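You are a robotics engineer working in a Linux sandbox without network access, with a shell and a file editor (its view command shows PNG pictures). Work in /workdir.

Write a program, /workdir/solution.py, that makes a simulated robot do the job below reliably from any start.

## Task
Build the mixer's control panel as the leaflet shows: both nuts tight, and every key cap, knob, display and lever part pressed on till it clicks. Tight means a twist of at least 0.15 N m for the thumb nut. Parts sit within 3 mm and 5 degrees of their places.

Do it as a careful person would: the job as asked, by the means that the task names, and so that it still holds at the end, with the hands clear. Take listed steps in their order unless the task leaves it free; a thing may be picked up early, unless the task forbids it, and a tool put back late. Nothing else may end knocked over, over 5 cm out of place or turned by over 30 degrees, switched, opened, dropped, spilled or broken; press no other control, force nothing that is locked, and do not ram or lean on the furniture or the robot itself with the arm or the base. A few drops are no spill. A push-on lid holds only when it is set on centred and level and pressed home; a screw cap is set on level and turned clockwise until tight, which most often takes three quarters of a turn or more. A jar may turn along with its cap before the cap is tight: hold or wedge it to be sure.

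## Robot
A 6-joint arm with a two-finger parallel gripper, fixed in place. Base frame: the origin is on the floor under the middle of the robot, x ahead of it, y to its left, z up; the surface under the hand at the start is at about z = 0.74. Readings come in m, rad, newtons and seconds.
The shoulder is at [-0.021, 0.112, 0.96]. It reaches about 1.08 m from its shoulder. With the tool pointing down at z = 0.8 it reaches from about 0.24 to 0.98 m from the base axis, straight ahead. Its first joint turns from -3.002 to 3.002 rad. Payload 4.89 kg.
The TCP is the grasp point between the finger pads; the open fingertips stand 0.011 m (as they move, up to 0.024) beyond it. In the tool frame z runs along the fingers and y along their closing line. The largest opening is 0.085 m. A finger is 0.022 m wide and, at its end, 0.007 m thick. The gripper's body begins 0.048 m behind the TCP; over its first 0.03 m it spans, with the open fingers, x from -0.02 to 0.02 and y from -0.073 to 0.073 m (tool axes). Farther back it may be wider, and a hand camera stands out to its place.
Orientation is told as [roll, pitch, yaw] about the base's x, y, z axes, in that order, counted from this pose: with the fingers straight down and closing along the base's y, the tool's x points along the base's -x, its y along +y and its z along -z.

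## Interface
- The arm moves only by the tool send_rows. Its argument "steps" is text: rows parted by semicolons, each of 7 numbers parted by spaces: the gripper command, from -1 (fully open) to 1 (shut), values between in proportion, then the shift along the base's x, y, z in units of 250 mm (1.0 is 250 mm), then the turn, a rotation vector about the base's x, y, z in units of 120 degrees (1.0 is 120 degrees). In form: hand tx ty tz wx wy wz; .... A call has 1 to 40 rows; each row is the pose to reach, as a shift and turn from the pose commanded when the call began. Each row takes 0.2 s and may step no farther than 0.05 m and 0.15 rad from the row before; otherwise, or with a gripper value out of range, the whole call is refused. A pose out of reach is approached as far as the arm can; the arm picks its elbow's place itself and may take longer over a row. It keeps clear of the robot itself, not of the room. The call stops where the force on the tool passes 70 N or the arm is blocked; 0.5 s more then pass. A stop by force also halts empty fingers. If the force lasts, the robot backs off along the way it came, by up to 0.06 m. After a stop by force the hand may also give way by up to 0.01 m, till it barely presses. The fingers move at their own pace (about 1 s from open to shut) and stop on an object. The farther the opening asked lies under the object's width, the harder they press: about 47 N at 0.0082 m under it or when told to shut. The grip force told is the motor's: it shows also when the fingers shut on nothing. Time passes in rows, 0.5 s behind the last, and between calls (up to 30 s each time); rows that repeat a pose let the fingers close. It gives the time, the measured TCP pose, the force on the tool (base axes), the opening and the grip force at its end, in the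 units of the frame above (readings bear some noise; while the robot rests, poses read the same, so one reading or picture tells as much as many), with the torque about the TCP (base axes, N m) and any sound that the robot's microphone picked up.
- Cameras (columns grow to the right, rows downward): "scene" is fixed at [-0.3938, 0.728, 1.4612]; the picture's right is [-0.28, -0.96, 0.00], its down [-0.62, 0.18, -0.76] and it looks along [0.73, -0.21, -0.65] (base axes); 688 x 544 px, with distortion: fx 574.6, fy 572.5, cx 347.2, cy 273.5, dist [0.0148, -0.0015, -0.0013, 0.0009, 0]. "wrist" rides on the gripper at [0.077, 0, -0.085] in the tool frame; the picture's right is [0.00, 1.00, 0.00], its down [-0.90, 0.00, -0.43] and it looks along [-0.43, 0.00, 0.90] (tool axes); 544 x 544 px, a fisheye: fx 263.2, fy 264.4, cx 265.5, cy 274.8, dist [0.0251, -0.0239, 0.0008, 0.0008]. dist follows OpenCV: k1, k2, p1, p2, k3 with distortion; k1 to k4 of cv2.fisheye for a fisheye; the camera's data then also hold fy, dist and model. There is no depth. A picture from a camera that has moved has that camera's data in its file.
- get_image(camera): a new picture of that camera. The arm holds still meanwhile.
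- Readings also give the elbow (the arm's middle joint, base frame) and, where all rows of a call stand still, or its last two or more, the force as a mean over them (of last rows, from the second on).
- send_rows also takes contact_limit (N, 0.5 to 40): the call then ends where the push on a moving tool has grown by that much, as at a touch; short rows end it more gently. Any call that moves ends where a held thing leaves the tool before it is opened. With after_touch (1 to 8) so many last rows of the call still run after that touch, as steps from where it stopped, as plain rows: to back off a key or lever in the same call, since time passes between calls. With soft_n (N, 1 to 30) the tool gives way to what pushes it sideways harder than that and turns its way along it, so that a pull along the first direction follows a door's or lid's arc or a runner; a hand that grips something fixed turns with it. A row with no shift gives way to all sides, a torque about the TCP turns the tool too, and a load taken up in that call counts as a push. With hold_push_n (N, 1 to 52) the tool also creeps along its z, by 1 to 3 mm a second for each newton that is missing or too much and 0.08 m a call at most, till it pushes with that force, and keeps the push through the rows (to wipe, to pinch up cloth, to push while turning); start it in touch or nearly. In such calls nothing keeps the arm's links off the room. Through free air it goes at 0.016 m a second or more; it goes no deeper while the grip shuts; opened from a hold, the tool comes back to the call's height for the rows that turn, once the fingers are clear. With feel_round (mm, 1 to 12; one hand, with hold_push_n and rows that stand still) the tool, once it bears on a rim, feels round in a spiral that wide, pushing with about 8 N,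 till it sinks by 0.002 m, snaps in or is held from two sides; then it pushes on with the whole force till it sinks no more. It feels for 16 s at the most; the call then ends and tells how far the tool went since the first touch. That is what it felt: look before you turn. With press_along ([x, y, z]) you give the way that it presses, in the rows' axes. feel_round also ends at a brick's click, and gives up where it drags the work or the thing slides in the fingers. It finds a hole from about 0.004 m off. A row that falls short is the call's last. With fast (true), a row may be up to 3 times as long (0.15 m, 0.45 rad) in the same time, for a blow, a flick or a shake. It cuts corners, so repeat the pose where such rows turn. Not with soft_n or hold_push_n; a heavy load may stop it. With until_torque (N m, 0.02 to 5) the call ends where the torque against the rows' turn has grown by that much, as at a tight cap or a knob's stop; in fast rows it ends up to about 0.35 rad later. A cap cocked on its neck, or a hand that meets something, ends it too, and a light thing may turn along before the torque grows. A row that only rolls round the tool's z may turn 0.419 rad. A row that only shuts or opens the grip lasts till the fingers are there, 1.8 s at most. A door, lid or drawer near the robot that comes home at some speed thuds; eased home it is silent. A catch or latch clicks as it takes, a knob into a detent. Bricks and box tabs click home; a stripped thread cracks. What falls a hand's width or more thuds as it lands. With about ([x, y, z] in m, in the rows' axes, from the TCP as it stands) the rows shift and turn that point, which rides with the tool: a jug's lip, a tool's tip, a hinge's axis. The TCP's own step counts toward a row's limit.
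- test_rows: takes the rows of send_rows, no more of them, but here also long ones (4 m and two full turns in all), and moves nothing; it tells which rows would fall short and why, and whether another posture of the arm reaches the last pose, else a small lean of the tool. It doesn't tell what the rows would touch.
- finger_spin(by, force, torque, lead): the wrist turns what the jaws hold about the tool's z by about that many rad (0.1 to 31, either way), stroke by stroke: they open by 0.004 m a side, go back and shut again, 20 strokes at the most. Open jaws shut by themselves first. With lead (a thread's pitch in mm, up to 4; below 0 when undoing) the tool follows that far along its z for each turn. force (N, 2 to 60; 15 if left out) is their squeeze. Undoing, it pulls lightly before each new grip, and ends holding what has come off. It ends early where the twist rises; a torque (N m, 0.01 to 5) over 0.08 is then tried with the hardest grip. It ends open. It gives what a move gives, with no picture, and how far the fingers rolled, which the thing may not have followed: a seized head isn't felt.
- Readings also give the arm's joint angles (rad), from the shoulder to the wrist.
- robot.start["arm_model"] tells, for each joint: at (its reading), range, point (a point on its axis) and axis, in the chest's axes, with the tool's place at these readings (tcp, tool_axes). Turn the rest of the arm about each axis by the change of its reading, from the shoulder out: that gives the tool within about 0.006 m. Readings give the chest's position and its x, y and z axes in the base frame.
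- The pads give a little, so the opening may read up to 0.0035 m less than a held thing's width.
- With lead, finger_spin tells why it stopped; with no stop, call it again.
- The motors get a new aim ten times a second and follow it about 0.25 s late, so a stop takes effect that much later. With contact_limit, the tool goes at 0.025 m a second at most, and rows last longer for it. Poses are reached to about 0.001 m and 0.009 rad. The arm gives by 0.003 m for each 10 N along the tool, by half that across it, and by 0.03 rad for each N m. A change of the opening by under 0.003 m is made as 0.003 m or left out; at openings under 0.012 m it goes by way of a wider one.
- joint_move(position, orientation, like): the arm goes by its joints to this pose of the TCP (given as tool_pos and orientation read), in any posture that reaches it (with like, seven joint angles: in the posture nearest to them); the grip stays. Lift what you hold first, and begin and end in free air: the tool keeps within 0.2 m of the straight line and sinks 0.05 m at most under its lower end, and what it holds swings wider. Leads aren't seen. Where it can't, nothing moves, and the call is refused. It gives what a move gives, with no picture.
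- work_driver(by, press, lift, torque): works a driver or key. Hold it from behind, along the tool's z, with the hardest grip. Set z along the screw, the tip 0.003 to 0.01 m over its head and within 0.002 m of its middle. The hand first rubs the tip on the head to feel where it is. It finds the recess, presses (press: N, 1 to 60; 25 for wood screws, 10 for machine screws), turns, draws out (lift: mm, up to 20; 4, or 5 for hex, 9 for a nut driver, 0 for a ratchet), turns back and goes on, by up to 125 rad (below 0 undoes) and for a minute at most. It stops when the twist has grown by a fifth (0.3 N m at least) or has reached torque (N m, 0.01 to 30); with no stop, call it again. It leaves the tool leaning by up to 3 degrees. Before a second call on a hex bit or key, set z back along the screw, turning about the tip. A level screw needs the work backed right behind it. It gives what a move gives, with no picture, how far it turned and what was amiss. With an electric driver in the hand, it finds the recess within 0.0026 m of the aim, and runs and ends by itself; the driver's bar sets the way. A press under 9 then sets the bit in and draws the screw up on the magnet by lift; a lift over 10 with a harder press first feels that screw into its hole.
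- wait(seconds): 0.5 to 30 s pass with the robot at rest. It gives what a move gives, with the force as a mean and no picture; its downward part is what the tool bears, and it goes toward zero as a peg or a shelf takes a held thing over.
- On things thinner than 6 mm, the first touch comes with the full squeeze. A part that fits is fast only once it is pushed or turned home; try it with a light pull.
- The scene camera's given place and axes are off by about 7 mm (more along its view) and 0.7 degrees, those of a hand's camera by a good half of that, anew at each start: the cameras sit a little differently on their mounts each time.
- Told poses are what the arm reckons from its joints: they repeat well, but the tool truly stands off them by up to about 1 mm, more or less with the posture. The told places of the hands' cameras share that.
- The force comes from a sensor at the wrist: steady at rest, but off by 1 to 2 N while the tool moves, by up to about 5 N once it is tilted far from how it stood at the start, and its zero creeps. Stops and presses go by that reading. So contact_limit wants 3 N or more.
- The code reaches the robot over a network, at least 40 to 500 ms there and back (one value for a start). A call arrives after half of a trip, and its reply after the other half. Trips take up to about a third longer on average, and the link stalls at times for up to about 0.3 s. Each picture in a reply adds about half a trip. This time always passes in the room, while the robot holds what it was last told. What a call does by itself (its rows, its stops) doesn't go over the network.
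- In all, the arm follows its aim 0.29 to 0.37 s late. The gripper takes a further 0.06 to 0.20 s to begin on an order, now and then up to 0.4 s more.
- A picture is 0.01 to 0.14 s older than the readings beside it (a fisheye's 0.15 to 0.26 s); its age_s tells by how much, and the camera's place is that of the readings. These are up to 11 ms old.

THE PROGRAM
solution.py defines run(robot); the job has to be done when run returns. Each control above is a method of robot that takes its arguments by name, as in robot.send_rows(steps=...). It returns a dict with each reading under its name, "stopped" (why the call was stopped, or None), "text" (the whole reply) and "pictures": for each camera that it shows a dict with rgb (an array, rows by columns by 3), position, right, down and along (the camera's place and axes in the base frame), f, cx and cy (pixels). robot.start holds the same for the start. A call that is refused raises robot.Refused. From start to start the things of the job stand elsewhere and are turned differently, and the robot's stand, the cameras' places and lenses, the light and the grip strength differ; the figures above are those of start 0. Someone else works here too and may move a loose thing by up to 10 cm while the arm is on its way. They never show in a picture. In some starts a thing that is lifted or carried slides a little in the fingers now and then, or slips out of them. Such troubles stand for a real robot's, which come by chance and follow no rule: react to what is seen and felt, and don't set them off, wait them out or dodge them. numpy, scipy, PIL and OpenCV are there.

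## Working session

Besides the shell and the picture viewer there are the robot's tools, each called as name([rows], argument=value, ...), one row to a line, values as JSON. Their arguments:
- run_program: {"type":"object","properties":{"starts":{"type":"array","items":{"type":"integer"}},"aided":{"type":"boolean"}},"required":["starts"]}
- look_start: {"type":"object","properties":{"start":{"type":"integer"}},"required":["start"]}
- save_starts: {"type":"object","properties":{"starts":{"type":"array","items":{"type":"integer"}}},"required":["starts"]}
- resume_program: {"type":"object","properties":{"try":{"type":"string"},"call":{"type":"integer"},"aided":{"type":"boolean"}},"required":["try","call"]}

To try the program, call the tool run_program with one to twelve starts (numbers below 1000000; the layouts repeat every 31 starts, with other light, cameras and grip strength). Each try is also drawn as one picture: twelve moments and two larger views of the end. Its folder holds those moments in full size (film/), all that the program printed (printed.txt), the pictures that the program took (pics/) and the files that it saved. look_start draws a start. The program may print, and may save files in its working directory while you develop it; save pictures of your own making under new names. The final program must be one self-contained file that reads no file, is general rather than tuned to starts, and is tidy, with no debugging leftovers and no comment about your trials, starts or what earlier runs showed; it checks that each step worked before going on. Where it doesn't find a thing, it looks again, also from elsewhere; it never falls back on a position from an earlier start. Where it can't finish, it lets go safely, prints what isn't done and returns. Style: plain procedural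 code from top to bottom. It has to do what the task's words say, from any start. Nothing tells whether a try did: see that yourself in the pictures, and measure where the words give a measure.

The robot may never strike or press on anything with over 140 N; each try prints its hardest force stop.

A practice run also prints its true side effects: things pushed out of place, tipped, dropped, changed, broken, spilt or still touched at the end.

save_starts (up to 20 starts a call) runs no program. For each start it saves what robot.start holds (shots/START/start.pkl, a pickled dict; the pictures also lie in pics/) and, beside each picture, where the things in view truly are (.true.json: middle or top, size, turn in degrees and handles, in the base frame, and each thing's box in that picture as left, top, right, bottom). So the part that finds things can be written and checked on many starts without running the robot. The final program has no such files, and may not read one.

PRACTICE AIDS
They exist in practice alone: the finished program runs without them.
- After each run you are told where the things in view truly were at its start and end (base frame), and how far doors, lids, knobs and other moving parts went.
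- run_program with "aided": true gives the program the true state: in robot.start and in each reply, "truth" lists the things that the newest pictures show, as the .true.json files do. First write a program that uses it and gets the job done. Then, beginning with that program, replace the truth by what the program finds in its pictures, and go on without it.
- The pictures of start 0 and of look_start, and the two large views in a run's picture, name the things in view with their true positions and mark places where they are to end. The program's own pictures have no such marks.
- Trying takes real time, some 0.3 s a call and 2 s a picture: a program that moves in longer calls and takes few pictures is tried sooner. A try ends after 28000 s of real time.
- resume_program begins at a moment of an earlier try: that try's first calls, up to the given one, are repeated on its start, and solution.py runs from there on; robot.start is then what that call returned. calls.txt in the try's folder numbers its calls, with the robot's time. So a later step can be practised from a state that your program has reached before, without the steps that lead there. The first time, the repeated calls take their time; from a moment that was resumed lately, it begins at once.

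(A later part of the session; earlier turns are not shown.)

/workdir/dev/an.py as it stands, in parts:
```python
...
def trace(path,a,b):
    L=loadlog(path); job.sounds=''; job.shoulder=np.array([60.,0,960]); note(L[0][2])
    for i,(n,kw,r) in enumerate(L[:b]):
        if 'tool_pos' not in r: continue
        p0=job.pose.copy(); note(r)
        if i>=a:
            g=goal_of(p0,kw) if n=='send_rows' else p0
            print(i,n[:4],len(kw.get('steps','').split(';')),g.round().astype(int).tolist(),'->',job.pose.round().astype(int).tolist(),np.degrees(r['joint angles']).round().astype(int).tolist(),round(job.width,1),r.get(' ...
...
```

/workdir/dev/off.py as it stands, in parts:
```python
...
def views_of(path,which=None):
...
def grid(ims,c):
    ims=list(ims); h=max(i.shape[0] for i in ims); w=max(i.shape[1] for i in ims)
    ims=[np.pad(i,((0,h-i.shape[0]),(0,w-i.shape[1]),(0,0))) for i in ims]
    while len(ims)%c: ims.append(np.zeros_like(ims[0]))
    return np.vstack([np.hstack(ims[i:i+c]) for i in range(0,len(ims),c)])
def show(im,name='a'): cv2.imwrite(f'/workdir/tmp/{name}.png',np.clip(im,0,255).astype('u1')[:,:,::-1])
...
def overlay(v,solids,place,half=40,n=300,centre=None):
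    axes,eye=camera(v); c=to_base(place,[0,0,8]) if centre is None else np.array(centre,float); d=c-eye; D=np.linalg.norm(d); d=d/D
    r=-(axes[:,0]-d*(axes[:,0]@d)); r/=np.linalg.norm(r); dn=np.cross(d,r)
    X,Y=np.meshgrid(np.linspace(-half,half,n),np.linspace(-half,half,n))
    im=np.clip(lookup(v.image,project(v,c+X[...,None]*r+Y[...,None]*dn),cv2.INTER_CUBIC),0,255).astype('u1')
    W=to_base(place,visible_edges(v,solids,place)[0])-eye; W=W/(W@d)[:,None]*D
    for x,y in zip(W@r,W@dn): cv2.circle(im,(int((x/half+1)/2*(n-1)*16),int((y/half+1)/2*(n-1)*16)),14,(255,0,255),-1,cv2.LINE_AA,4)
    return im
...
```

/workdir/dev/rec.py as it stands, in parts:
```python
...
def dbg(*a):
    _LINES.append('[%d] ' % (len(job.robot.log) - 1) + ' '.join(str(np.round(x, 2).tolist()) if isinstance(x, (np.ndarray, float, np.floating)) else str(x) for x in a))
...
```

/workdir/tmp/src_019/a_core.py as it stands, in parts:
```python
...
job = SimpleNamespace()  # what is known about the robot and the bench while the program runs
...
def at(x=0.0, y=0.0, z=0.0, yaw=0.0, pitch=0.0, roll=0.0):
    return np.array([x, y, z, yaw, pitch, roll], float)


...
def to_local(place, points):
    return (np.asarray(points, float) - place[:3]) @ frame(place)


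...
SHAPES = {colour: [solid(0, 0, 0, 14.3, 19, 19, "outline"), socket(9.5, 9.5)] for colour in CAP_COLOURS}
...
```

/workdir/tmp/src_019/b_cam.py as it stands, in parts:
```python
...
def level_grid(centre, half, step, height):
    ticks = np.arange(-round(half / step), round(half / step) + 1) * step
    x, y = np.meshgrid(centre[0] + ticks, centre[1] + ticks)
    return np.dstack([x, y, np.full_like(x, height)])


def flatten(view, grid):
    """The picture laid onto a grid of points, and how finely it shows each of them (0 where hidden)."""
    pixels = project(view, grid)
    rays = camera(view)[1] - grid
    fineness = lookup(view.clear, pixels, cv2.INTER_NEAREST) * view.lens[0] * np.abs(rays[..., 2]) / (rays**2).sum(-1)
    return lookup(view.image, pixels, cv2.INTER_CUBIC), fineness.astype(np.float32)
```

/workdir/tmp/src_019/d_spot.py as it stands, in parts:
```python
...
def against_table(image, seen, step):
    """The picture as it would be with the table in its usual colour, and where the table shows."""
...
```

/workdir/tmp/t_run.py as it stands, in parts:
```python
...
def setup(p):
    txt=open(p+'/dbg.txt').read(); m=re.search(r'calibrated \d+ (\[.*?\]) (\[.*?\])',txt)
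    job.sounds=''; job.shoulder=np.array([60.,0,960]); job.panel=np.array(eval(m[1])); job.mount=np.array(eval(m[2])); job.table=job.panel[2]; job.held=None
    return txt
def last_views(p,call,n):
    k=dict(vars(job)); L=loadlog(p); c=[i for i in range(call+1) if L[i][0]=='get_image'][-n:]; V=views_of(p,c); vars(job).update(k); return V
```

```bash
cd /workdir; cat src/g_job.py; cat dev/x_drop.py dev/rec.py dev/off.py dev/an.py dev/brief.sh dev/o.sh
```

```text
# ------------------------------------------------------------------ handling


def back_off(height=50):
    """Takes any push off the hand, then rises."""
    move(raised(job.pose, height), rest=2)


def take(grasp):
    job.opening = grasp.opening
    travel(raised(grasp.pose, 50))
    go(raised(grasp.pose, 24))
    go(grasp.pose, contact_limit=6, step=5)
    set_opening(0)
    dbg("took", grasp.held.kind, job.pose - grasp.pose, job.width)
    if job.width < 5 or abs(job.width - (grasp.held.width or job.width)) > 2.5:
        set_opening(grasp.opening)
        raise RuntimeError("the grasp missed")
    shift = to_local(grasp.pose, job.pose[:3])
    job.held = grasp.held
    job.held.place, job.held.width = job.held.place - at(shift[0], 0, shift[2]), job.width


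def release(spare=10):
    push = job.reply["wrist_force"][2]
    if push > 6:
        send([raised(job.pose, 0.3 * push)] * 2)
    held, job.held = job.held, None
    set_opening(job.width + spare)
    return compose(job.pose, held.place)


def put_down():
    """Sets the held part down on the table."""
    held, tried = job.held, []
    while True:
        place, pose = resting_place(tried)
        look(raised(pose, 36))
        if gaps(place[None, :3], obstacles())[0] > size_of(held)[:2].max() / 2 + 15:
            break
        tried.append(place)
    go(raised(pose, 16), step=CARRYING_STEP)
    move(raised(pose, -8), contact_limit=3, step=1)
    dbg("put down", held.kind, held.lie, place, job.pose - pose)
    release(12)
    job.loose.append(SimpleNamespace(kind=held.kind, lie=held.lie, place=place, fineness=np.inf, votes={held.kind: 100}, doubts=0))
    back_off()


def pick_up(kind):
    """Takes a part from straight above; one that lies far, tight or tipped over is first set down where that works."""
    for _ in range(7):
        thing = find(kind)
        boxes = obstacles(thing)
        working = working_grasp(thing, boxes)
        grasp = working or fetching_grasp(thing, boxes)
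        if grasp is None:
            thing.doubts += 1
            continue
        take(grasp)
        forget(thing)
        go(raised(job.pose, 34), step=CARRYING_STEP)
        if working and not thing.lie:
            return
        put_down()
    raise RuntimeError("the part can't be taken")


def recover():
    """Gets the hand clear and empty after something has gone wrong."""
    held, lost = job.held, job.held and abs(job.width - job.held.width) > 4
    if lost:
        where, job.held, job.opening = compose(job.pose, held.place), None, 30
        job.fallen[held.kind] = where
    back_off(30 if job.pose[2] < job.table + 130 else 0)
    if lost:
        for slew in (0, 90):
            look(viewpoint(at(*where[:2], job.table + 45), 200, slew))
        dbg("LOST", where, *["%s%d,%d" % (t.kind, *t.place[:2]) for t in job.loose if apart(t.place, where) < 150])
    if job.held and held.kind != "plate":
        job.fallen[held.kind] = job.pose
        put_down()


def clear_panel(kind):
    """Takes a part that has fallen on the panel, or sits askew on it, back to the table."""
    points = newcomer(panel_views())
    if points is not None:
        job.fallen[kind] = job.pose
        take(rescuing_grasp(kind, points))
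        if not move(raised(job.pose, 25), contact_limit=12, step=5):
            release()
            raise RuntimeError("a part is stuck on the panel")
        put_down()
        job.loose[-1].fineness = 0


# ------------------------------------------------------------------ the steps


NUDGES = [at(), at(), at(y=0.8), at(y=-0.8), at(0.8), at(-0.8), at(yaw=0.4), at(yaw=-0.4),
          *(at(x, y) for x in (-1.1, 1.1) for y in (-1.1, 1.1))]


def plate_in_hand():
    """Measures how the face plate hangs in the fingers."""
    view, pinched = shoot(), at(*inverse(job.held.place)[:2], 15)
    solids = moved(SHAPES["plate"], inverse(pinched))
    usual = compose(compose(view.pose, job.held.place), pinched)
    best = 0, usual
    for swings in ([at()], [at(yaw=a, pitch=b, roll=c) for a, b, c in product((-2, 0, 2), (-2, 0, 2), range(-15, 16, 3))]):
        if best[0] < 0.85:
            place = scan([view], solids, [compose(usual, swing) for swing in swings], (0, 5))
            for _ in range(2):
                place = fit([view], solids, place, at(1, 3, 3, 1.5, 2, 4), (6, 4, 2.5, 1.5))
            best = max(best, (support([view], solids, place), place), key=lambda entry: entry[0])
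    job.held.place = compose(inverse(view.pose), compose(best[1], inverse(pinched)))
    dbg("plate in hand", job.held.place, best[0])


def over_chassis(height, shift=at()):
    return compose(compose(raised(job.panel, RIM + height), shift), inverse(job.held.place))


def is_seated(plate):
    """Whether the face plate is down on the rim at both studs."""
    misses = to_local(job.panel, to_base(plate, [[*stud, 0] for stud in STUDS])) - [[*stud, RIM] for stud in STUDS]
    return np.abs(misses).max() < 3.5


def lower_plate(nudge):
    """Lowers the face plate over the studs, and lifts it again if it catches on one."""
    if job.pose[2] < over_chassis(17)[2]:
        go(raised(job.pose, over_chassis(23)[2] - job.pose[2]), rest=2, step=5)
        plate_in_hand()
    settle(over_chassis(19, nudge), 0.2)
    move(over_chassis(-2, nudge), contact_limit=5, step=1)
    dbg("lowered", job.pose - over_chassis(0), job.reply["wrist_force"], job.reply["moment"])
    plate_in_hand()
    dbg("plate on chassis", compose(inverse(job.panel), compose(job.pose, job.held.place)))
    return is_seated(compose(job.pose, job.held.place))


def fit_plate():
    if job.plate is None:
        survey()
    job.plate = follow([look(viewpoint(raised(job.plate, 35), 200))], SHAPES["plate"], job.plate)
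    grasp = plate_grasp()
    if grasp is None:
        raise RuntimeError("the face plate's handles are out of reach")
    job.opening = grasp.opening
    inward = at(np.sign(-inverse(grasp.held.place)[0]) * 90)
    views = [look(compose(compose(raised(job.panel, RIM + up), shift), inverse(grasp.held.place)))
             for up, shift in ((80, inward), (45, at()))]
    job.panel = follow(views, SHAPES["chassis"], job.panel)
    job.plate = follow([look(raised(compose(job.plate, inverse(grasp.held.place)), 50))], SHAPES["plate"], job.plate)
    grasp.pose = compose(job.plate, inverse(grasp.held.place))
    take(grasp)
    job.plate = None
    go(raised(job.pose, 60), rest=2, step=20)
    plate_in_hand()
    travel(over_chassis(45, inward))
    follow([shoot()], SHAPES["chassis"], job.panel)
    go(over_chassis(45), over_chassis(24), rest=2, step=20)
    plate_in_hand()
    seated = any(lower_plate(nudge) for nudge in NUDGES)
    job.plate = release(20)
    back_off()
    view = look(viewpoint(raised(job.panel, 60), 170))
    job.plate = fit([view], SHAPES["plate"], job.plate, at(3, 3, 4, 1, 3, 3), (6, 4, 2.5, 1.5))
    dbg("plate lies", compose(inverse(job.panel), job.plate), support([view], SHAPES["plate"], job.plate))
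    if not (seated and is_seated(job.plate) and support([view], SHAPES["plate"], job.plate) > 0.6):
        raise RuntimeError("the face plate doesn't lie on the chassis's rim")
    job.plate, job.plate_on = None, True
    job.reference = SimpleNamespace(views=panel_views(), panel=job.panel)


def line_up(seat, top):
    """Brings the held part just over its post; gives the hand's pose with the part seated."""
    def seated(spin):
        return compose(compose(job.panel, seat + at(yaw=spin)), inverse(job.held.place))

    balls, boxes = hand_balls(job.width), obstacles()
    spin = max((0, 180), key=lambda spin: min(0, *(clearance(raised(seated(spin), up), balls, boxes, 0) for up in (40, 60)))
               - abs(wrap(seated(spin)[3] - bearing(seated(spin)) + 10)) / 100)
    above = top - seat[2]
    travel(raised(seated(spin), above + 30))
    high = shoot()
    job.panel = follow([high], panel_solids(), job.panel)
    go(raised(seated(spin), above + 12), rest=2)
    low = shoot()
    job.panel = follow([high, low], panel_solids(), job.panel)
    if has_slid([high, SimpleNamespace(**{**vars(high), "image": low.image})]):
        raise RuntimeError("the part has slid in the fingers")
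    return seated(spin)


def has_slid(views):
    """Whether pictures with different backgrounds clearly show the held part away from where it was gripped."""
    solids, usual = SHAPES[job.held.kind], compose(views[0].pose, job.held.place)
    places = [fit(views, solids, scan(views, solids, [usual], (span, 0), 0.5), at(0.5), (2, 1.5)) for span in (1, 9)]
    near, far = (support(views, solids, place) for place in places)
    dbg("in hand", [round(compose(inverse(usual), p)[0], 1) for p in places], near, far, job.width)
    return near < 0.4 or (apart(places[1], usual) > 2.5 and far > near + 0.25)


def set_on(pose, above):
    """Lowers the held part till it bears, and feels for the way on if it stands on top of its post."""
    job.sounds = ""
    move(raised(pose, -2), contact_limit=3, step=1)
    dbg("touch", job.pose - pose, job.reply["wrist_force"], job.sounds.split())
    if job.pose[2] - pose[2] > above - 3:
        send([job.pose] * 5, hold_push_n=10, feel_round=3)
        dbg("felt", job.pose - pose, job.reply["wrist_force"], job.sounds.split(), job.reply["stopped"])
    if job.pose[2] - pose[2] > above - 1.5 and not clicked():
        raise RuntimeError("the part doesn't go onto its post")


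def clicked():
    return job.sounds.rfind("snap") > job.sounds.rfind("pop")


def push(forces):
    for force in forces:
        if not clicked():
            send([job.pose] * 8, hold_push_n=force)
            dbg("push", force, job.pose, job.reply["wrist_force"], job.sounds.split())


def press_home(kind, seat):
    """Pushes the part on till it clicks: in the grip, and then from above with shut fingertips."""
    push((16, 24, 31))
    release()
    if not clicked():
        back_off(40)
        job.opening = 0
        top = hand_at(to_base(job.panel, seat[:3] + [0, 0, extent(SHAPES[kind])[1][2]]), job.pose[3], 0, 0)
        go(raised(top, 40), raised(top, 12), rest=5)
        move(raised(top, -2), contact_limit=4, step=1)
        push((30, 40, 50))


def screw_home():
    """Spins the nut down; tells whether it came tight."""
    job.held = None
    for _ in range(7):
        note(job.robot.finger_spin(by=12, force=15, torque=0.22, lead=1.0))
        dbg("spin", job.pose, job.reply["stopped"], job.reply.get("fingers rolled"), job.reply["moment"], job.sounds.split())
        job.opening = job.width
        if "rose to the torque" in job.reply["text"]:
            return True
    return False


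def fit_part(kind, seat, top):
    if job.troubled:
        clear_panel(kind)
    pick_up(kind)
    set_on(line_up(seat, top), top - seat[2])
    if kind == "nut":
        fast = screw_home()
    else:
        press_home(kind, seat)
        fast = clicked()
    back_off(40)
    views, solids = panel_views(), SHAPES[kind]
    place = fit(views, solids, compose(job.panel, seat), at(1, 1, 4, 3), (4, 3, 2))
    dbg("SEATED", kind, fast, compose(inverse(compose(job.panel, seat)), place)[:4], support(views, solids, place), job.sounds.split())
    newcomer(views)
    if not fast:
        raise RuntimeError("the part isn't fast")
    job.fitted.append((kind, seat))
    job.reference = SimpleNamespace(views=views, panel=job.panel)


def attempt(step, *details):
    """Does a step, and begins it anew from an empty hand where it goes wrong."""
    job.troubled = False
    for _ in range(7):
        try:
            if job.troubled:
                recover()
            return step(*details)
        except RuntimeError as trouble:
            dbg("TROUBLE", trouble)
            job.troubled = True
    raise LookupError("it went wrong too often")


def run(robot):
    job.robot, job.sounds, job.opening, job.table = robot, "", 30, 740.0
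    job.shoulder = 1000 * (np.array(robot.start["arm_model"]["point"][0]) + robot.start["chest position"])
    job.mount, job.mount_doubt = at(), at(4, 4, 4, 0.5, 0.5, 0.5)
    job.held, job.leaflet, job.plate_on, job.fitted, job.loose, job.fallen = None, None, False, [], [], {}
    job.spots = np.array([polar(radius, angle, 760)[:3] for radius in range(480, 861, 20) for angle in range(8, 88, 2)])
    job.room = np.zeros(len(job.spots))
    note(robot.start)
    try:
        attempt(calibrate)
        attempt(fit_plate)
        for step in STEPS:
            attempt(fit_part, *step)
    except (LookupError, RuntimeError) as trouble:
        print("Stopped:", trouble, len(job.fitted))
    back_off(80)


# practice overlay: lets go of parts at random places
_line_up, _attempt = line_up, attempt
CHANCE = 0.3


def line_up(seat, top):
    if not hasattr(job, "rng"):
        job.rng, job.dice = np.random.default_rng(int(job.robot.start["pictures"]["wrist"]["f"] * 1000)), set()
    key, rng = tuple(seat), job.rng
    if key not in job.dice:
        job.dice.add(key)
        if rng.random() < (CHANCE if job.held.kind in CAP_COLOURS else 1.6 * CHANCE):
            start, goal = compose(job.pose, job.held.place)[:3], to_base(job.panel, seat[:3]) + [0, 0, top - seat[2] + 30]
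            point = start + (goal - start) * rng.uniform(0.2, 1)
            if np.all(np.abs(to_local(job.panel, point)[:2]) < [175, 115]):
                point[2] = max(point[2], job.table + 78)
            pose = compose(at(*point, bearing(point) + rng.uniform(-60, 60), rng.uniform(-30, 30), rng.uniform(-20, 20)), inverse(job.held.place))
            travel(pose)
            dbg("DROP", job.held.kind, to_local(job.panel, point))
            set_opening(job.width + 14)
            set_opening(0)
            raise RuntimeError("let go on purpose")
    return _line_up(seat, top)


def attempt(step, *details):
    try:
        _attempt(step, *details)
    except LookupError as trouble:
        if step is not fit_part or getattr(job, "skipped", 0) > 1:
            raise
        job.skipped = getattr(job, "skipped", 0) + 1
        print("SKIPPED", details[0]); dbg("SKIPPED", details[0])
        recover()
        job.reference = SimpleNamespace(views=panel_views(), panel=job.panel)


# ---- development only: records every call
import pickle as _pk, time as _tm
_run = run
class _Rec:
    def __init__(s, robot):
        s.r = robot; s.start = robot.start; s.Refused = robot.Refused; s.log = [('start', {}, s.strip(robot.start))]
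    def strip(s, r):
        r = dict(r)
        if r.get('pictures'):
            r['pictures'] = {k: {**v, 'rgb': cv2.imencode('.png', v['rgb'])[1]} for k, v in r['pictures'].items()}
        return r
    def __getattr__(s, name):
        def f(**kw):
            t = _tm.time(); r = getattr(s.r, name)(**kw); s.log.append((name, kw, {**s.strip(r), 'real': _tm.time() - t})); return r
        return f
_LINES = []
def dbg(*a):
    _LINES.append('[%d] ' % (len(job.robot.log) - 1) + ' '.join(str(np.round(x, 2).tolist()) if isinstance(x, (np.ndarray, float, np.floating)) else str(x) for x in a))
def run(robot):
    rec = _Rec(robot); t = _tm.time()
    try:
        _run(rec)
    finally:
        _pk.dump(rec.log, open('log.pkl', 'wb')); open('dbg.txt', 'w').write('\n'.join(_LINES) + '\n')
        print('calls', len(rec.log), 'real s', int(_tm.time() - t), 'in calls', int(sum(e[2].get('real', 0) for e in rec.log)))
"""offline helpers: exec after the src files"""
import pickle, glob, json, time
def loadlog(path):
    L=pickle.load(open(path+'/log.pkl','rb'))
    return L
def unpack(r):
    r=dict(r); r['pictures']={k:{**v,'rgb':cv2.imdecode(v['rgb'],1)} for k,v in r['pictures'].items()}; return r
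def views_of(path,which=None):
    L=loadlog(path); out=[]
    job.sounds=''; job.mount=np.zeros(6); job.table=740.; job.shoulder=np.array([60.,0,960])
    for i,(name,kw,r) in enumerate(L):
        if name=='get_image':
            if kw['camera']!='wrist' or (which is not None and i not in which): continue
            job.robot=SimpleNamespace(get_image=lambda camera:unpack(r),log=L[:i+1]); v=shoot(); v.call=i; v.width=job.width; v.told=r['pictures']['wrist']; out.append(v)
        elif 'tool_pos' in r: note(r)
    return out
def truth(path):
    s=int(path.split('start')[-1])%31; th={}
    for c in ('scene','wrist'):
        for t in json.load(open(f'/workdir/shots/{s}/pics/000_{c}.true.json'))['things']: th[(t['name'],tuple(t['centre']))]=t
    return [(t['name'],np.array(t['centre'])*1000,t['yaw']) for t in th.values()]
def grid(ims,c):
    ims=list(ims); h=max(i.shape[0] for i in ims); w=max(i.shape[1] for i in ims)
    ims=[np.pad(i,((0,h-i.shape[0]),(0,w-i.shape[1]),(0,0))) for i in ims]
    while len(ims)%c: ims.append(np.zeros_like(ims[0]))
    return np.vstack([np.hstack(ims[i:i+c]) for i in range(0,len(ims),c)])
def show(im,name='a'): cv2.imwrite(f'/workdir/tmp/{name}.png',np.clip(im,0,255).astype('u1')[:,:,::-1])
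def dbg(*a): print(' '.join(str(np.round(x, 2).tolist()) if isinstance(x, (np.ndarray, float, np.floating)) else str(x) for x in a))
def overlay(v,solids,place,half=40,n=300,centre=None):
    axes,eye=camera(v); c=to_base(place,[0,0,8]) if centre is None else np.array(centre,float); d=c-eye; D=np.linalg.norm(d); d=d/D
    r=-(axes[:,0]-d*(axes[:,0]@d)); r/=np.linalg.norm(r); dn=np.cross(d,r)
    X,Y=np.meshgrid(np.linspace(-half,half,n),np.linspace(-half,half,n))
    im=np.clip(lookup(v.image,project(v,c+X[...,None]*r+Y[...,None]*dn),cv2.INTER_CUBIC),0,255).astype('u1')
    W=to_base(place,visible_edges(v,solids,place)[0])-eye; W=W/(W@d)[:,None]*D
    for x,y in zip(W@r,W@dn): cv2.circle(im,(int((x/half+1)/2*(n-1)*16),int((y/half+1)/2*(n-1)*16)),14,(255,0,255),-1,cv2.LINE_AA,4)
    return im
def oldviews(path):
    out=[]; job.sounds=''; job.table=740.; job.shoulder=np.array([60.,0,960])
    for r in pickle.load(open(path+'/log.pkl','rb')):
        if 'wrist' not in r['pictures']: continue
        note(r['pose']); job.robot=SimpleNamespace(get_image=lambda camera:r); v=shoot(); v.tag=r['tag']; v.target=r['target']*1000; v.width=job.width; v.told=r['pictures']['wrist']; out.append(v)
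    return out
def calibrated(p,n=7):
    V=views_of(p)[:n]; t=[t for t in truth(p) if 'chassis' in t[0]][0]; S=SHAPES['chassis']
    f=fit(V,S,at(*t[1][:2],740,t[2]),at(9,9,0,3),(6,4)); job.panel=fit(V,S,f,at(9,9,3,3),(5,3,2),at(4,4,4,.5,.5,.5)); return V
def surveyed(p):
    V=calibrated(p); job.plate_on=False; job.held=None; job.fitted=[]; job.table=job.panel[2]
    import os
    f='/workdir/tmp/cache_'+p.split('/')[-1]+'.pkl'
    if not os.path.exists(f):
        t=[t for t in truth(p) if 'plate' in t[0]][0]; S=SHAPES['leaflet']
        P=sweep(V,S,at(680,720,740),330,np.arange(-90,1,2.),4.)
        pickle.dump((at(*t[1][:2],740,t[2]),fit(V,S,scan(V,S,[P[0]],(60,4),2.),at(10,10,0,2),(4,2))),open(f,'wb'))
    job.plate,job.leaflet=pickle.load(open(f,'rb')); return V
def goal_of(p0,kw,k=-1):
    row=np.array(kw['steps'].split(';')[k].split(),float)
    return place_of(p0[:3]+row[1:4]*250,turn(row[4:]*120)@frame(p0))
def trace(path,a,b):
    L=loadlog(path); job.sounds=''; job.shoulder=np.array([60.,0,960]); note(L[0][2])
    for i,(n,kw,r) in enumerate(L[:b]):
        if 'tool_pos' not in r: continue
        p0=job.pose.copy(); note(r)
        if i>=a:
            g=goal_of(p0,kw) if n=='send_rows' else p0
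            print(i,n[:4],len(kw.get('steps','').split(';')),g.round().astype(int).tolist(),'->',job.pose.round().astype(int).tolist(),np.degrees(r['joint angles']).round().astype(int).tolist(),round(job.width,1),r.get('heard') or '',(r.get('stopped') or '')[:60])
class Halt(BaseException): pass
def replay(path,upto,src=None):
    """runs the try's own program on its recorded replies; returns its namespace just before call upto"""
    L=loadlog(path); text=open(src or path+'/solution.py').read().split('# ---- development only')[0]; ns={'dbg':lambda *a:None}; exec(text,ns); k=[0]
    def answer(**kw):
        k[0]+=1
        if k[0]>=upto: raise Halt
        r=L[k[0]][2]; return unpack(r) if r.get('pictures') else r
    rb=SimpleNamespace(start=unpack(L[0][2]),Refused=KeyError,send_rows=answer,get_image=answer,finger_spin=answer,wait=answer)
    try: ns['run'](rb)
    except Halt: pass
    return ns
def adopt(ns):
    vars(job).update(vars(ns['job']))
def save_state(path,upto):
    import os
    f='/workdir/tmp/state_%s_%d.pkl'%(path.split('/')[-1],upto)
    if not os.path.exists(f):
        j=dict(vars(replay(path,upto)['job'])); j.pop('robot'); j.pop('reply'); pickle.dump(j,open(f,'wb'))
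    vars(job).update(pickle.load(open(f,'rb')))
def one_view(path,call):
    keep=dict(vars(job)); v=views_of(path,[call])[0]; vars(job).update(keep); return v
for r in "$@"; do echo "== $r"; grep -E "DROP|TROUBLE|SKIPPED|newcomer [1-9]|examine [a-z]+ [2-9]|put down" $r/dbg.txt | sed -E 's/\[([-0-9.]+), ([-0-9.]+), ([-0-9.]+)[^]]*\]/(\1,\2,\3)/g; s/\.[0-9]+([,)])/\1/g' | cut -c1-130; done
cd /workdir; cat src/*.py dev/off.py dev/an.py - > tmp/_o$$.py; python3 tmp/_o$$.py; rm tmp/_o$$.py
```

```bash
cd /workdir; cat src/*.py dev/rec.py > solution.py; cp -r src tmp/src_019b; grep -nE "took|TROUBLE|SKIPPED|examine" runs/019_start11/dbg.txt | tail -42 | cut -c1-190; cat tmp/t_run.py
```

```text
193:[640] SKIPPED green
195:[647] examine blue 1 [582.63, 278.08, 739.45, 59.82, -0.0, 0.0] blue0 0.74 0.74 |
196:[650] TROUBLE a move fell short: stopped in row 6: the force on the tool changed by as much as was asked; the commanded pose now lies on the row's line, as far along as the tool got
199:[657] examine blue 1 [583.47, 279.8, 739.45, 60.36, -0.0, 0.0] blue0 0.55 0.55 |
200:[659] examine blue 1 [610.23, 676.15, 739.45, 106.81, -0.0, 0.0] blue0 1.00 1.00 |
201:[663] took blue [-0.13, 0.15, 0.14, 0.2, -0.29, 0.0] 19.9
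203:[667] TROUBLE let go on purpose
207:[686] examine blue 5 [616.75, 761.13, 739.45, 57.57, -0.0, 0.0] blue2 0.87 1.12 | blue0 0.87 0.87 | blue1 0.53 0.53 |
208:[690] took blue [-0.19, -0.33, 0.28, 0.25, -0.08, 0.11] 19.9
210:[707] examine blue 5 [613.18, 658.27, 739.45, 51.11, -0.0, 0.0] blue2 0.82 1.07 | blue0 0.83 0.83 | blue1 0.62 0.37 |
211:[711] took blue [0.47, -0.36, -0.1, 0.06, 0.18, 0.0] 19.9
213:[728] examine blue 5 [453.57, 742.33, 739.45, -27.43, -0.0, 0.0] blue1 0.82 1.07 | blue1 0.82 0.66 | blue0 0.61 0.61 |
214:[732] took blue [0.32, 0.06, -0.0, -0.11, 0.01, 0.15] 19.9
216:[749] examine blue 5 [479.15, 728.14, 739.45, -29.87, -0.0, 0.0] blue0 0.86 0.86 | blue2 0.86 0.61 | blue1 0.59 0.34 |
217:[753] took blue [-0.05, -0.34, 0.74, 0.09, -0.11, -0.11] 19.9
226:[769] examine white 1 [752.02, 481.33, 739.45, 7.65, -0.0, 0.0] white0 0.95 0.95 |
227:[773] took white [0.18, -0.23, -0.26, 0.37, 0.0, -0.06] 19.9
236:[789] examine yellow 1 [762.52, 589.06, 739.45, 91.25, -0.0, 0.0] yellow0 0.84 0.84 |
237:[793] took yellow [-0.4, 0.2, 0.38, -0.06, 0.26, -0.11] 19.9
239:[802] examine yellow 1 [718.72, 553.43, 739.45, 41.76, -0.0, 0.0] yellow0 0.97 0.97 |
240:[806] took yellow [-0.12, -0.13, 0.24, -0.05, 0.17, -0.4] 19.9
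249:[821] examine knob 1 [129.37, 751.54, 739.45, 90.0, -0.0, 0.0] knob0 1.00 1.00 |
250:[825] took knob [-0.17, -0.14, 0.25, 0.01, -0.17, 0.52] 18.8
260:[842] examine knob 1 [501.5, 793.14, 739.45, 90.0, -0.0, 0.0] knob0 1.00 1.00 |
261:[846] took knob [0.1, 0.36, 0.25, 0.39, 0.0, 0.0] 18.8
272:[864] examine display 1 [562.56, 289.16, 739.45, 150.39, -0.0, 0.0] display0 0.98 0.98 |
273:[868] took display [-0.56, 0.54, -0.36, -0.12, 0.11, 0.29] 31.9
284:[887] examine stem 1 [620.95, 333.53, 739.45, -109.16, -0.0, 0.0] stem1 0.70 0.70 | stem1 0.55 0.55 |
285:[891] took stem [-0.13, -0.25, 0.17, 0.34, 0.28, -0.09] 17.9
287:[900] examine stem 1 [681.94, 329.31, 739.45, 178.62, -0.0, 0.0] stem0 0.79 0.79 |
288:[904] took stem [0.86, -0.31, -0.17, 0.12, -0.52, 0.0] 17.9
290:[908] TROUBLE let go on purpose
294:[921] took stem [1.38, -3.55, 1.05, -0.29, -0.29, -0.11] 0.0
295:[922] TROUBLE the grasp missed
298:[937] examine stem 5 [589.69, 363.91, 739.45, -146.27, -0.0, 0.0] stem1 0.58 0.83 | stem0 0.36 0.36 | grip0 0.35 0.35 |
299:[942] took stem [-0.12, -0.21, 0.52, 0.26, -0.19, -0.29] 17.9
301:[959] examine stem 5 [610.73, 317.58, 739.45, -149.83, -0.0, 0.0] stem1 0.59 0.84 | stem0 0.35 0.35 | grip0 0.32 0.32 |
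302:[963] took stem [0.27, -0.39, -0.13, 0.03, -0.12, -0.23] 17.9
304:[980] examine stem 5 [616.72, 321.9, 739.45, -151.68, -0.0, 0.0] stem0 0.70 0.70 | grip0 0.22 0.22 | display0 0.06 0.06 |
305:[984] took stem [0.58, 0.4, 0.23, -0.3, 0.23, 0.23] 17.9
317:[1002] examine grip 1 [681.87, 273.27, 739.45, 148.53, -0.0, 0.0] grip0 0.83 0.83 |
318:[1006] took grip [-0.57, 0.33, 0.15, 0.07, 0.0, 0.0] 19.9
import re
def setup(p):
    txt=open(p+'/dbg.txt').read(); m=re.search(r'calibrated \d+ (\[.*?\]) (\[.*?\])',txt)
    job.sounds=''; job.shoulder=np.array([60.,0,960]); job.panel=np.array(eval(m[1])); job.mount=np.array(eval(m[2])); job.table=job.panel[2]; job.held=None
    return txt
def last_views(p,call,n):
    k=dict(vars(job)); L=loadlog(p); c=[i for i in range(call+1) if L[i][0]=='get_image'][-n:]; V=views_of(p,c); vars(job).update(k); return V
```

```bash
cd /workdir; sed -n 160,200p runs/019_start11/dbg.txt | cut -c1-190; (cat tmp/t_run.py; cat <<'E'
p='runs/019_start11'; setup(p)
trace(p,645,652)
V=views_of(p,[647,657]); setup(p)
ims=[overlay(v,SHAPES['blue'],at(582.63, 278.08, 739.45, 59.82),70,400) for v in V]
import re
txt=open(p+'/dbg.txt').read()
m=re.findall(r'\[(\d+)\] examine green \d (\[.*?\])',txt)
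c,pl=m[-1]; print(m[-9:])
V=last_views(p,int(c),1)
ims+=[overlay(v,SHAPES['blue'],np.array(eval(pl)),70,400) for v in V]
show(grid(ims,3))
E
) | dev/o.sh
```

```text
[515] examine green 5 [948.94, 560.76, 739.45, 171.83, -0.0, 0.0] green0 0.99 0.99 | green1 0.75 0.75 | green2 0.99 0.74 |
[519] took green [0.3, 0.33, 0.18, -0.02, -0.12, 0.23] 26.3
[520] TROUBLE the grasp missed
[525] follow [0.19, -0.24, 0.01] 0.92
[525] newcomer 0 
[535] examine green 5 [948.51, 561.19, 739.45, 172.42, -0.0, 0.0] green0 0.99 0.99 | green2 0.99 0.74 | green1 0.64 0.64 |
[539] took green [0.21, -0.41, 0.38, 0.08, 0.11, 0.23] 26.3
[540] TROUBLE the grasp missed
[545] follow [-0.07, 0.12, -0.03] 0.94
[545] newcomer 0 
[555] examine green 5 [948.78, 561.34, 739.45, 173.19, -0.0, 0.0] green0 0.99 0.99 | green2 0.99 0.74 | green1 0.52 0.52 |
[559] took green [-0.1, 0.45, -0.02, -0.18, -0.4, -0.14] 26.3
[560] TROUBLE the grasp missed
[565] follow [-0.0, 0.16, 0.03] 0.93
[565] newcomer 0 
[575] examine green 5 [948.56, 561.93, 739.45, 174.78, -0.0, 0.0] green0 0.99 0.99 | green2 1.00 0.75 | green1 0.61 0.61 |
[579] took green [-0.05, 0.3, 0.28, 0.55, 0.28, -0.33] 26.3
[580] TROUBLE the grasp missed
[585] follow [0.01, -0.4, -0.0] 0.92
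[585] newcomer 0 
[595] examine green 5 [948.39, 562.25, 739.45, 175.01, -0.0, 0.0] green0 1.00 1.00 | green2 1.00 0.75 | green1 0.63 0.63 |
[599] took green [0.4, -0.29, 0.18, -0.33, -0.0, 0.14] 26.3
[600] TROUBLE the grasp missed
[605] follow [-0.05, 0.2, -0.04] 0.92
[605] newcomer 0 
[615] examine green 5 [948.77, 562.18, 739.45, 175.6, -0.0, 0.0] green0 1.00 1.00 | green2 1.00 0.75 | green1 0.64 0.64 |
[619] took green [-0.4, 0.26, 0.78, -0.07, 0.28, 0.09] 26.3
[620] TROUBLE the grasp missed
[625] follow [-0.01, 0.04, 0.01] 0.92
[625] newcomer 0 
[635] examine green 5 [948.25, 562.64, 739.45, 176.37, -0.0, 0.0] green0 1.00 1.00 | green2 1.00 0.75 | green1 0.68 0.68 |
[639] took green [-0.13, 0.52, -0.32, -0.01, 0.28, 0.28] 26.3
[640] TROUBLE the grasp missed
[640] SKIPPED green
[645] follow [0.17, 0.0, 0.04] 0.93
[647] examine blue 1 [582.63, 278.08, 739.45, 59.82, -0.0, 0.0] blue0 0.74 0.74 |
[650] TROUBLE a move fell short: stopped in row 6: the force on the tool changed by as much as was asked; the commanded pose now lies on the row's line, as far along as the tool got
[655] follow [-0.07, -0.18, -0.01] 0.93
[655] newcomer 0 
[657] examine blue 1 [583.47, 279.8, 739.45, 60.36, -0.0, 0.0] blue0 0.55 0.55 |
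[659] examine blue 1 [610.23, 676.15, 739.45, 106.81, -0.0, 0.0] blue0 1.00 1.00 |
646 send 12 [611, 283, 829, 27, 0, 0] -> [611, 283, 829, 28, 0, 0] [15, 30, 0, 102, 131, 90, -13] 29.7  
648 send 9 [585, 278, 819, -6, 12, 0] -> [585, 278, 819, -6, 12, 0] [17, 27, 0, 114, 152, 95, 23] 39.5  
649 send 2 [585, 278, 793, -6, 12, 0] -> [584, 277, 793, -6, 12, 0] [17, 30, 0, 115, 155, 94, 23] 39.5  
650 send 6 [585, 278, 769, -6, 12, 0] -> [585, 278, 777, -6, 12, 0] [17, 32, 0, 115, 158, 95, 23] 39.5  stopped in row 6: the force on the tool changed by as much a
651 send 3 [585, 278, 807, -6, 12, 0] -> [585, 278, 807, -6, 12, 0] [17, 28, 0, 114, 154, 95, 23] 39.5  
[('464', '[474.99, 460.87, 739.45, 137.28, -0.0, 0.0]'), ('487', '[457.16, 475.14, 739.45, -9.44, -0.0, 0.0]'), ('515', '[948.94, 560.76, 739.45, 171.83, -0.0, 0.0]'), ('535', '[948.51, 561.19, 739.45, 172.42, -0.0, 0.0]'), ('555', '[948.78, 561.34, 739.45, 173.19, -0.0, 0.0]'), ('575', '[948.56, 561.93, 739.45, 174.78, -0.0, 0.0]'), ('595', '[948.39, 562.25, 739.45, 175.01, -0.0, 0.0]'), ('615', '[948.77, 562.18, 739.45, 175.6, -0.0, 0.0]'), ('635', '[948.25, 562.64, 739.45, 176.37, -0.0, 0.0]')]
```

View /workdir/tmp/a.png

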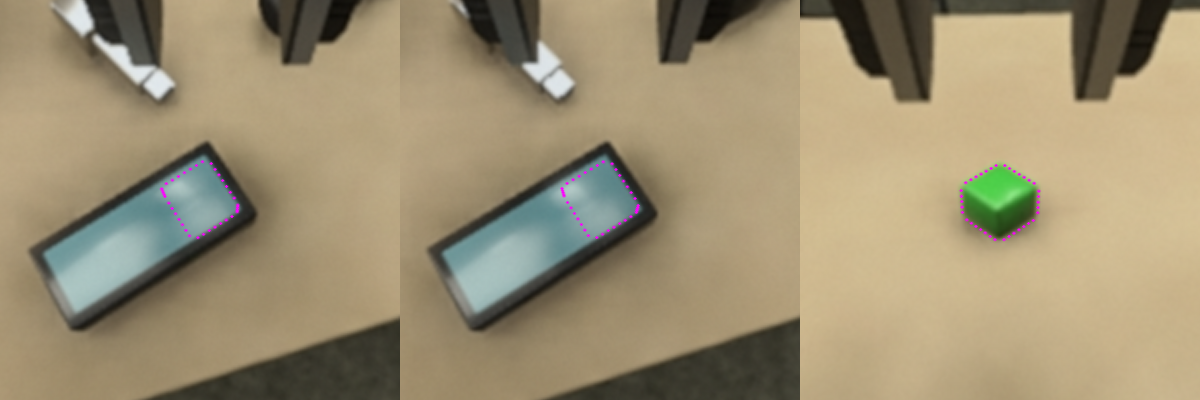

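```bash
cd /workdir; cat tmp/t_stock.py; (cat tmp/t_run.py; cat <<'E'
from multiprocessing import Pool
def work(p):
    txt=setup(p); out=[]
    for c,k,pl in re.findall(r'\[(\d+)\] examine \w+ 1 (\[.*?\]) (blue|display)0 (?:0\.[89]|1\.)',txt) if 0 else [(m[1],m[3],m[2]) for m in re.finditer(r'\[(\d+)\] examine \w+ 1 (\[.*?\]) (blue|display)0 (?:0\.[89]|1\.)',txt)]:
        v=last_views(p,int(c),1)[0]; pl=np.array(eval(pl))
        g=level_grid(pl,120,1,job.table+14); im,f=flatten(v,g); even,t=against_table(np.clip(im,0,255),f>0,1)
        loc=to_local(pl,g); ins=(np.abs(loc[...,:2])<([7,7] if k=='blue' else [28,9])).all(2)
        h,s,l=cv2.cvtColor(even,cv2.COLOR_RGB2HSV)[ins].T
        out.append((k,p[5:],np.percentile(h,[10,50,90]).round(),np.percentile(s,[10,50,90]).round(2),np.percentile(l,[10,50,90]).round()))
    return out
R=sum(Pool(8).map(work,sorted(glob.glob('runs/01[679]*'))),[])
for r in sorted(R,key=lambda r:r[:2]): print(r[0],r[1],*[x.tolist() if i!=1 else [round(float(y),2) for y in x] for i,x in enumerate(r[2:])])
E
) | dev/o.sh; nproc
```

```text
import sys
from collections import Counter
WANT=Counter(nut=2,red=4,green=4,blue=1,white=1,yellow=1,knob=2,display=1,stem=1,grip=1)
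def prep(p):
    import os
    f='/workdir/tmp/prep_'+p.split('/')[-1]+'.pkl'; V=views_of(p,range(24))[:7]
    job.held, job.plate_on, job.fitted, job.leaflet, job.opening = None, False, [], None, 30
    job.spots = np.array([polar(r, a, 760)[:3] for r in range(480, 861, 20) for a in range(8, 88, 2)]); job.room = np.zeros(len(job.spots))
    if not os.path.exists(f):
        it=iter(V); g=globals(); keep=g['shoot'],g['go'],g['dbg']; g['shoot']=lambda:next(it); g['go']=g['dbg']=lambda *a,**k:None
        job.mount_doubt=at(4,4,4,.5,.5,.5); job.loose=[]; survey(); g['shoot'],g['go'],g['dbg']=keep
        pickle.dump((job.panel,job.plate,job.leaflet,job.mount,job.table,job.bench),open(f,'wb'))
    job.panel,job.plate,job.leaflet,job.mount,job.table,job.bench=pickle.load(open(f,'rb')); job.loose=[]
    return V
def stock_report(paths):
    for p in paths:
        V=prep(p)
        for v in V: take_stock(v)
        C=Counter(t.kind for t in job.loose)
        print(p[-8:],len(job.loose),'missing',dict(WANT-C),'extra',[(t.kind,*t.place[:2].astype(int).tolist(),round(float(t.fineness),2)) for k in C-WANT for t in sorted([t for t in job.loose if t.kind==k],key=lambda t:t.fineness)[:(C-WANT)[k]]])
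2multiprocessing.pool.RemoteTraceback: 
"""
Traceback (most recent call last):
  File "/workdir/tmp/_o5269.py", line 1512, in work
    txt=setup(p); out=[]
  File "/workdir/tmp/_o5269.py", line 1506, in setup
    job.sounds=''; job.shoulder=np.array([60.,0,960]); job.panel=np.array(eval(m[1])); job.mount=np.array(eval(m[2])); job.table=job.panel[2]; job.held=None
                                                                               ~^^^
TypeError: 'NoneType' object is not subscriptable
"""

The above exception was the direct cause of the following exception:

Traceback (most recent call last):
  File "/workdir/tmp/_o5269.py", line 1520, in <module>
    R=sum(Pool(8).map(work,sorted(glob.glob('runs/01[679]*'))),[])
          ~~~~~~~~~~~^^^^^^^^^^^^^^^^^^^^^^^^^^^^^^^^^^^^^^^^^
TypeError: 'NoneType' object is not subscriptable
```

```bash
cd /workdir; (cat tmp/t_run.py; cat <<'E'
def work(p):
    try: txt=setup(p)
    except: return []
    out=[]
    for c,k,pl in [(m[1],m[3],m[2]) for m in re.finditer(r'\[(\d+)\] examine \w+ 1 (\[.*?\]) (blue|display)0 (?:0\.[89]|1\.)',txt)][:4]:
        v=last_views(p,int(c),1)[0]; pl=np.array(eval(pl))
        g=level_grid(pl,120,1,job.table+14); im,f=flatten(v,g); even,t=against_table(np.clip(im,0,255),f>0,1)
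        loc=to_local(pl,g); ins=(np.abs(loc[...,:2])<([7,7] if k=='blue' else [28,9])).all(2)
        h,s,l=cv2.cvtColor(even,cv2.COLOR_RGB2HSV)[ins].T
        out.append((k,p[5:],np.percentile(h,[10,50,90]).round(),np.percentile(s,[10,50,90]).round(2),np.percentile(l,[10,50,90]).round()))
    return out
R=sum(map(work,sorted(glob.glob('runs/01[679]*'))),[])
for r in sorted(R,key=lambda r:r[:2]): print(r[0],r[1],*[x.tolist() if i!=1 else [round(float(y),2) for y in x] for i,x in enumerate(r[2:])])
E
) | dev/o.sh
```

```text
blue 019_start11 [217.0, 219.0, 221.0] [0.39, 0.52, 0.7] [219.0, 240.0, 255.0]
blue 019_start12 [216.0, 217.0, 218.0] [0.47, 0.56, 0.7] [215.0, 239.0, 251.0]
blue 019_start13 [217.0, 218.0, 218.0] [0.41, 0.51, 0.67] [215.0, 236.0, 253.0]
blue 019_start14 [216.0, 217.0, 219.0] [0.28, 0.51, 0.7] [219.0, 232.0, 252.0]
blue 019_start14 [216.0, 218.0, 219.0] [0.36, 0.52, 0.71] [199.0, 220.0, 238.0]
blue 019_start15 [217.0, 219.0, 220.0] [0.46, 0.56, 0.7] [206.0, 229.0, 252.0]
blue 019_start16 [217.0, 218.0, 219.0] [0.46, 0.55, 0.68] [210.0, 232.0, 254.0]
blue 019_start18 [216.0, 217.0, 218.0] [0.45, 0.54, 0.7] [223.0, 246.0, 260.0]
display 019_start11 [128.0, 168.0, 177.0] [0.05, 0.12, 0.22] [195.0, 218.0, 265.0]
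display 019_start13 [61.0, 167.0, 175.0] [0.07, 0.17, 0.25] [191.0, 202.0, 244.0]
display 019_start14 [99.0, 162.0, 171.0] [0.08, 0.15, 0.26] [178.0, 211.0, 261.0]
display 019_start15 [91.0, 169.0, 175.0] [0.08, 0.19, 0.26] [185.0, 204.0, 257.0]
display 019_start15 [157.0, 175.0, 185.0] [0.1, 0.18, 0.29] [205.0, 219.0, 246.0]
display 019_start15 [113.0, 166.0, 181.0] [0.08, 0.18, 0.28] [192.0, 210.0, 244.0]
display 019_start16 [78.0, 164.0, 174.0] [0.06, 0.15, 0.26] [189.0, 204.0, 249.0]
display 019_start16 [107.0, 169.0, 179.0] [0.06, 0.15, 0.25] [186.0, 211.0, 263.0]
display 019_start18 [106.0, 160.0, 170.0] [0.07, 0.14, 0.24] [188.0, 208.0, 240.0]
```

```bash
cd /workdir; cat runs/019_start17/dbg.txt | cut -c1-230 | tail -22; cat runs/019_start17/printed.txt | tail -5; tail -22 runs/019_start15/dbg.txt | cut -c1-200;  grep -h "in hand \[" runs/01[679]*/dbg.txt | grep -v plate | awk '{print $(NF-2), $(NF-1), $NF, $4,$5}' | sort -n | head -24
```

```text
[14] search [0.9, 540.11, 610.64, 740.19, 120.74] [0.42, 546.98, 613.5, 735.74, -59.01]
[14] search [0.89, 579.2, 693.81, 740.19, -44.98] [0.19, 456.83, 599.34, 740.19, -65.5]
[14] search [1.0, 722.12, 724.66, 740.19, -46.76] [0.45, 658.36, 858.89, 740.19, -68.46]
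[14] search [0.86, 337.68, 864.29, 740.19, -44.16] [0.54, 338.14, 864.13, 740.19, 135.81]
[14] survey [540.11, 610.64, 740.19, 120.74, -0.0, 0.0] [-3.09, 2.88, 2.24, 0.35, -0.05, 0.47] blue815,379 stem759,613 white406,536 green767,503 nut441,501 display728,369 green634,343 yellow564,341 green655,288 red211,815 red171,7
[22] calibrated 11 [541.53, 610.37, 739.83, 120.65, -0.0, 0.0] [-3.62, 1.32, 2.72, 0.31, -0.06, 0.54] 0.95
[24] follow [0.79, 1.12, -0.12] 1.0
[28] follow [-0.04, 0.29, 0.02] 0.9
[31] follow [-0.34, 0.36, 0.05] 0.96
[35] took plate [-0.44, -0.08, 0.51, -0.39, -0.23, 0.11] 8.9
[37] plate in hand [-16.54, 130.01, -33.39, -89.26, 0.75, 0.29] 0.96
[37] TROUBLE there is no clear way for the arm
[52] search [0.83, 541.4, 610.49, 739.83, 120.69] [0.32, 538.53, 609.71, 739.83, -61.64]
[52] survey [541.4, 610.49, 739.83, 120.69, -0.0, 0.0] [-3.62, 1.32, 2.72, 0.31, -0.06, 0.54] blue816,378 stem761,613 white409,534 green767,504 nut447,499 blue753,370 green636,342 yellow565,340 green655,288 red211,815 red172,772 r
                                       ~~~~~~^^^^^^^^^^^^^^^
  File "solution.py", line 64, in raised
    return pose + at(z=height)
           ~~~~~^~~~~~~~~~~~~~
TypeError: unsupported operand type(s) for +: 'NoneType' and 'float'
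[1167] examine stem 5 [625.17, 622.54, 738.2, 137.75, -0.0, 0.0] stem0 0.71 0.71 | grip0 0.26 0.26 | stem1 0.36 0.16 |
[1171] took stem [-0.37, 0.86, 0.78, 0.03, -0.17, 0.4] 18.0
[1174] follow [-0.14, 0.61, -0.27] 0.71
[1176] follow [0.22, 0.03, 0.02] 0.7
[1176] in hand [np.float64(0.6), np.float64(0.6)] 0.73 0.73 18.0
[1177] touch [0.48, 0.1, 0.5, -0.11, 0.11, -0.23] [-0.5, 0.3, 1.3] []
[1178] push 16 [478.2, 519.6, 804.7, -46.87, 0.11, -0.0] [-3.9, -2.8, 16.5] []
[1179] push 24 [477.9, 519.2, 803.7, -46.98, 0.11, -0.0] [-4.5, -6.0, 23.1] ['snap']
[1186] follow [1.13, 4.86, 1.1] 0.37
[1186] follow [0.03, 10.24, 4.7] 0.89
[1186] SEATED stem True [0.55, 0.91, -0.63, -1.65] 0.86 ['snap']
[1186] newcomer 406 [91.7, -31.84, 48.0]
[1188] examine grip 1 [597.09, 331.59, 738.2, 164.26, -0.0, 0.0] grip0 0.88 0.88 |
[1192] took grip [-0.09, 0.91, 0.4, 0.16, 0.29, -0.17] 20.1
[1195] follow [0.01, 0.2, 0.04] 0.84
[1197] follow [0.06, 0.25, -0.12] 0.83
[1197] in hand [np.float64(1.3), np.float64(1.3)] 0.68 0.68 20.1
[1198] touch [0.04, 0.65, 1.6, 0.08, 0.23, -0.23] [-1.0, 0.3, 1.3] []
[1199] push 16 [492.7, 531.2, 849.3, -42.11, 0.29, -0.11] [-1.6, 0.0, 15.2] ['snap']
[1206] follow [0.0, -0.35, 0.09] 0.83
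[1206] SEATED grip True [-0.02, 1.37, 2.26, -0.11] 0.78 ['snap']
[1206] newcomer 1209 [118.09, -35.49, 57.0]
0.38 0.38 18.0 [np.float64(-0.5), np.float64(-0.5)]
0.42 0.42 20.2 [np.float64(0.2), np.float64(0.2)]
0.53 0.53 20.0 [np.float64(0.3), np.float64(0.3)]
0.54 0.54 17.9 [np.float64(-0.1), np.float64(-0.1)]
0.56 0.56 20.0 [np.float64(0.5), np.float64(0.5)]
0.59 0.59 18.0 [np.float64(-0.3), np.float64(-0.3)]
0.6 0.56 19.9 [np.float64(0.9), np.float64(1.0)]
0.6 0.6 17.9 [np.float64(1.3), np.float64(1.4)]
0.62 0.62 20.1 [np.float64(1.0), np.float64(1.0)]
0.64 0.64 19.9 [np.float64(1.3), np.float64(1.3)]
0.65 0.63 20.1 [np.float64(1.6), np.float64(1.7)]
0.65 0.65 20.0 [np.float64(0.6), np.float64(0.6)]
0.68 0.68 19.9 [np.float64(0.3), np.float64(0.3)]
0.68 0.68 20.1 [np.float64(1.3), np.float64(1.3)]
0.68 0.68 20.1 [np.float64(1.3), np.float64(1.3)]
0.69 0.69 20.0 [np.float64(0.9), np.float64(0.9)]
0.7 0.7 19.9 [np.float64(1.4), np.float64(1.4)]
0.7 0.7 20.1 [np.float64(0.7), np.float64(0.7)]
0.7 0.7 20.1 [np.float64(1.1), np.float64(1.2)]
0.71 0.71 18.0 [np.float64(0.7), np.float64(0.7)]
0.73 0.73 17.9 [np.float64(-0.1), np.float64(-0.1)]
0.73 0.73 18.0 [np.float64(0.6), np.float64(0.6)]
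0.73 0.73 20.1 [np.float64(0.9), np.float64(0.9)]
0.74 0.74 19.9 [np.float64(0.1), np.float64(0.1)]
```

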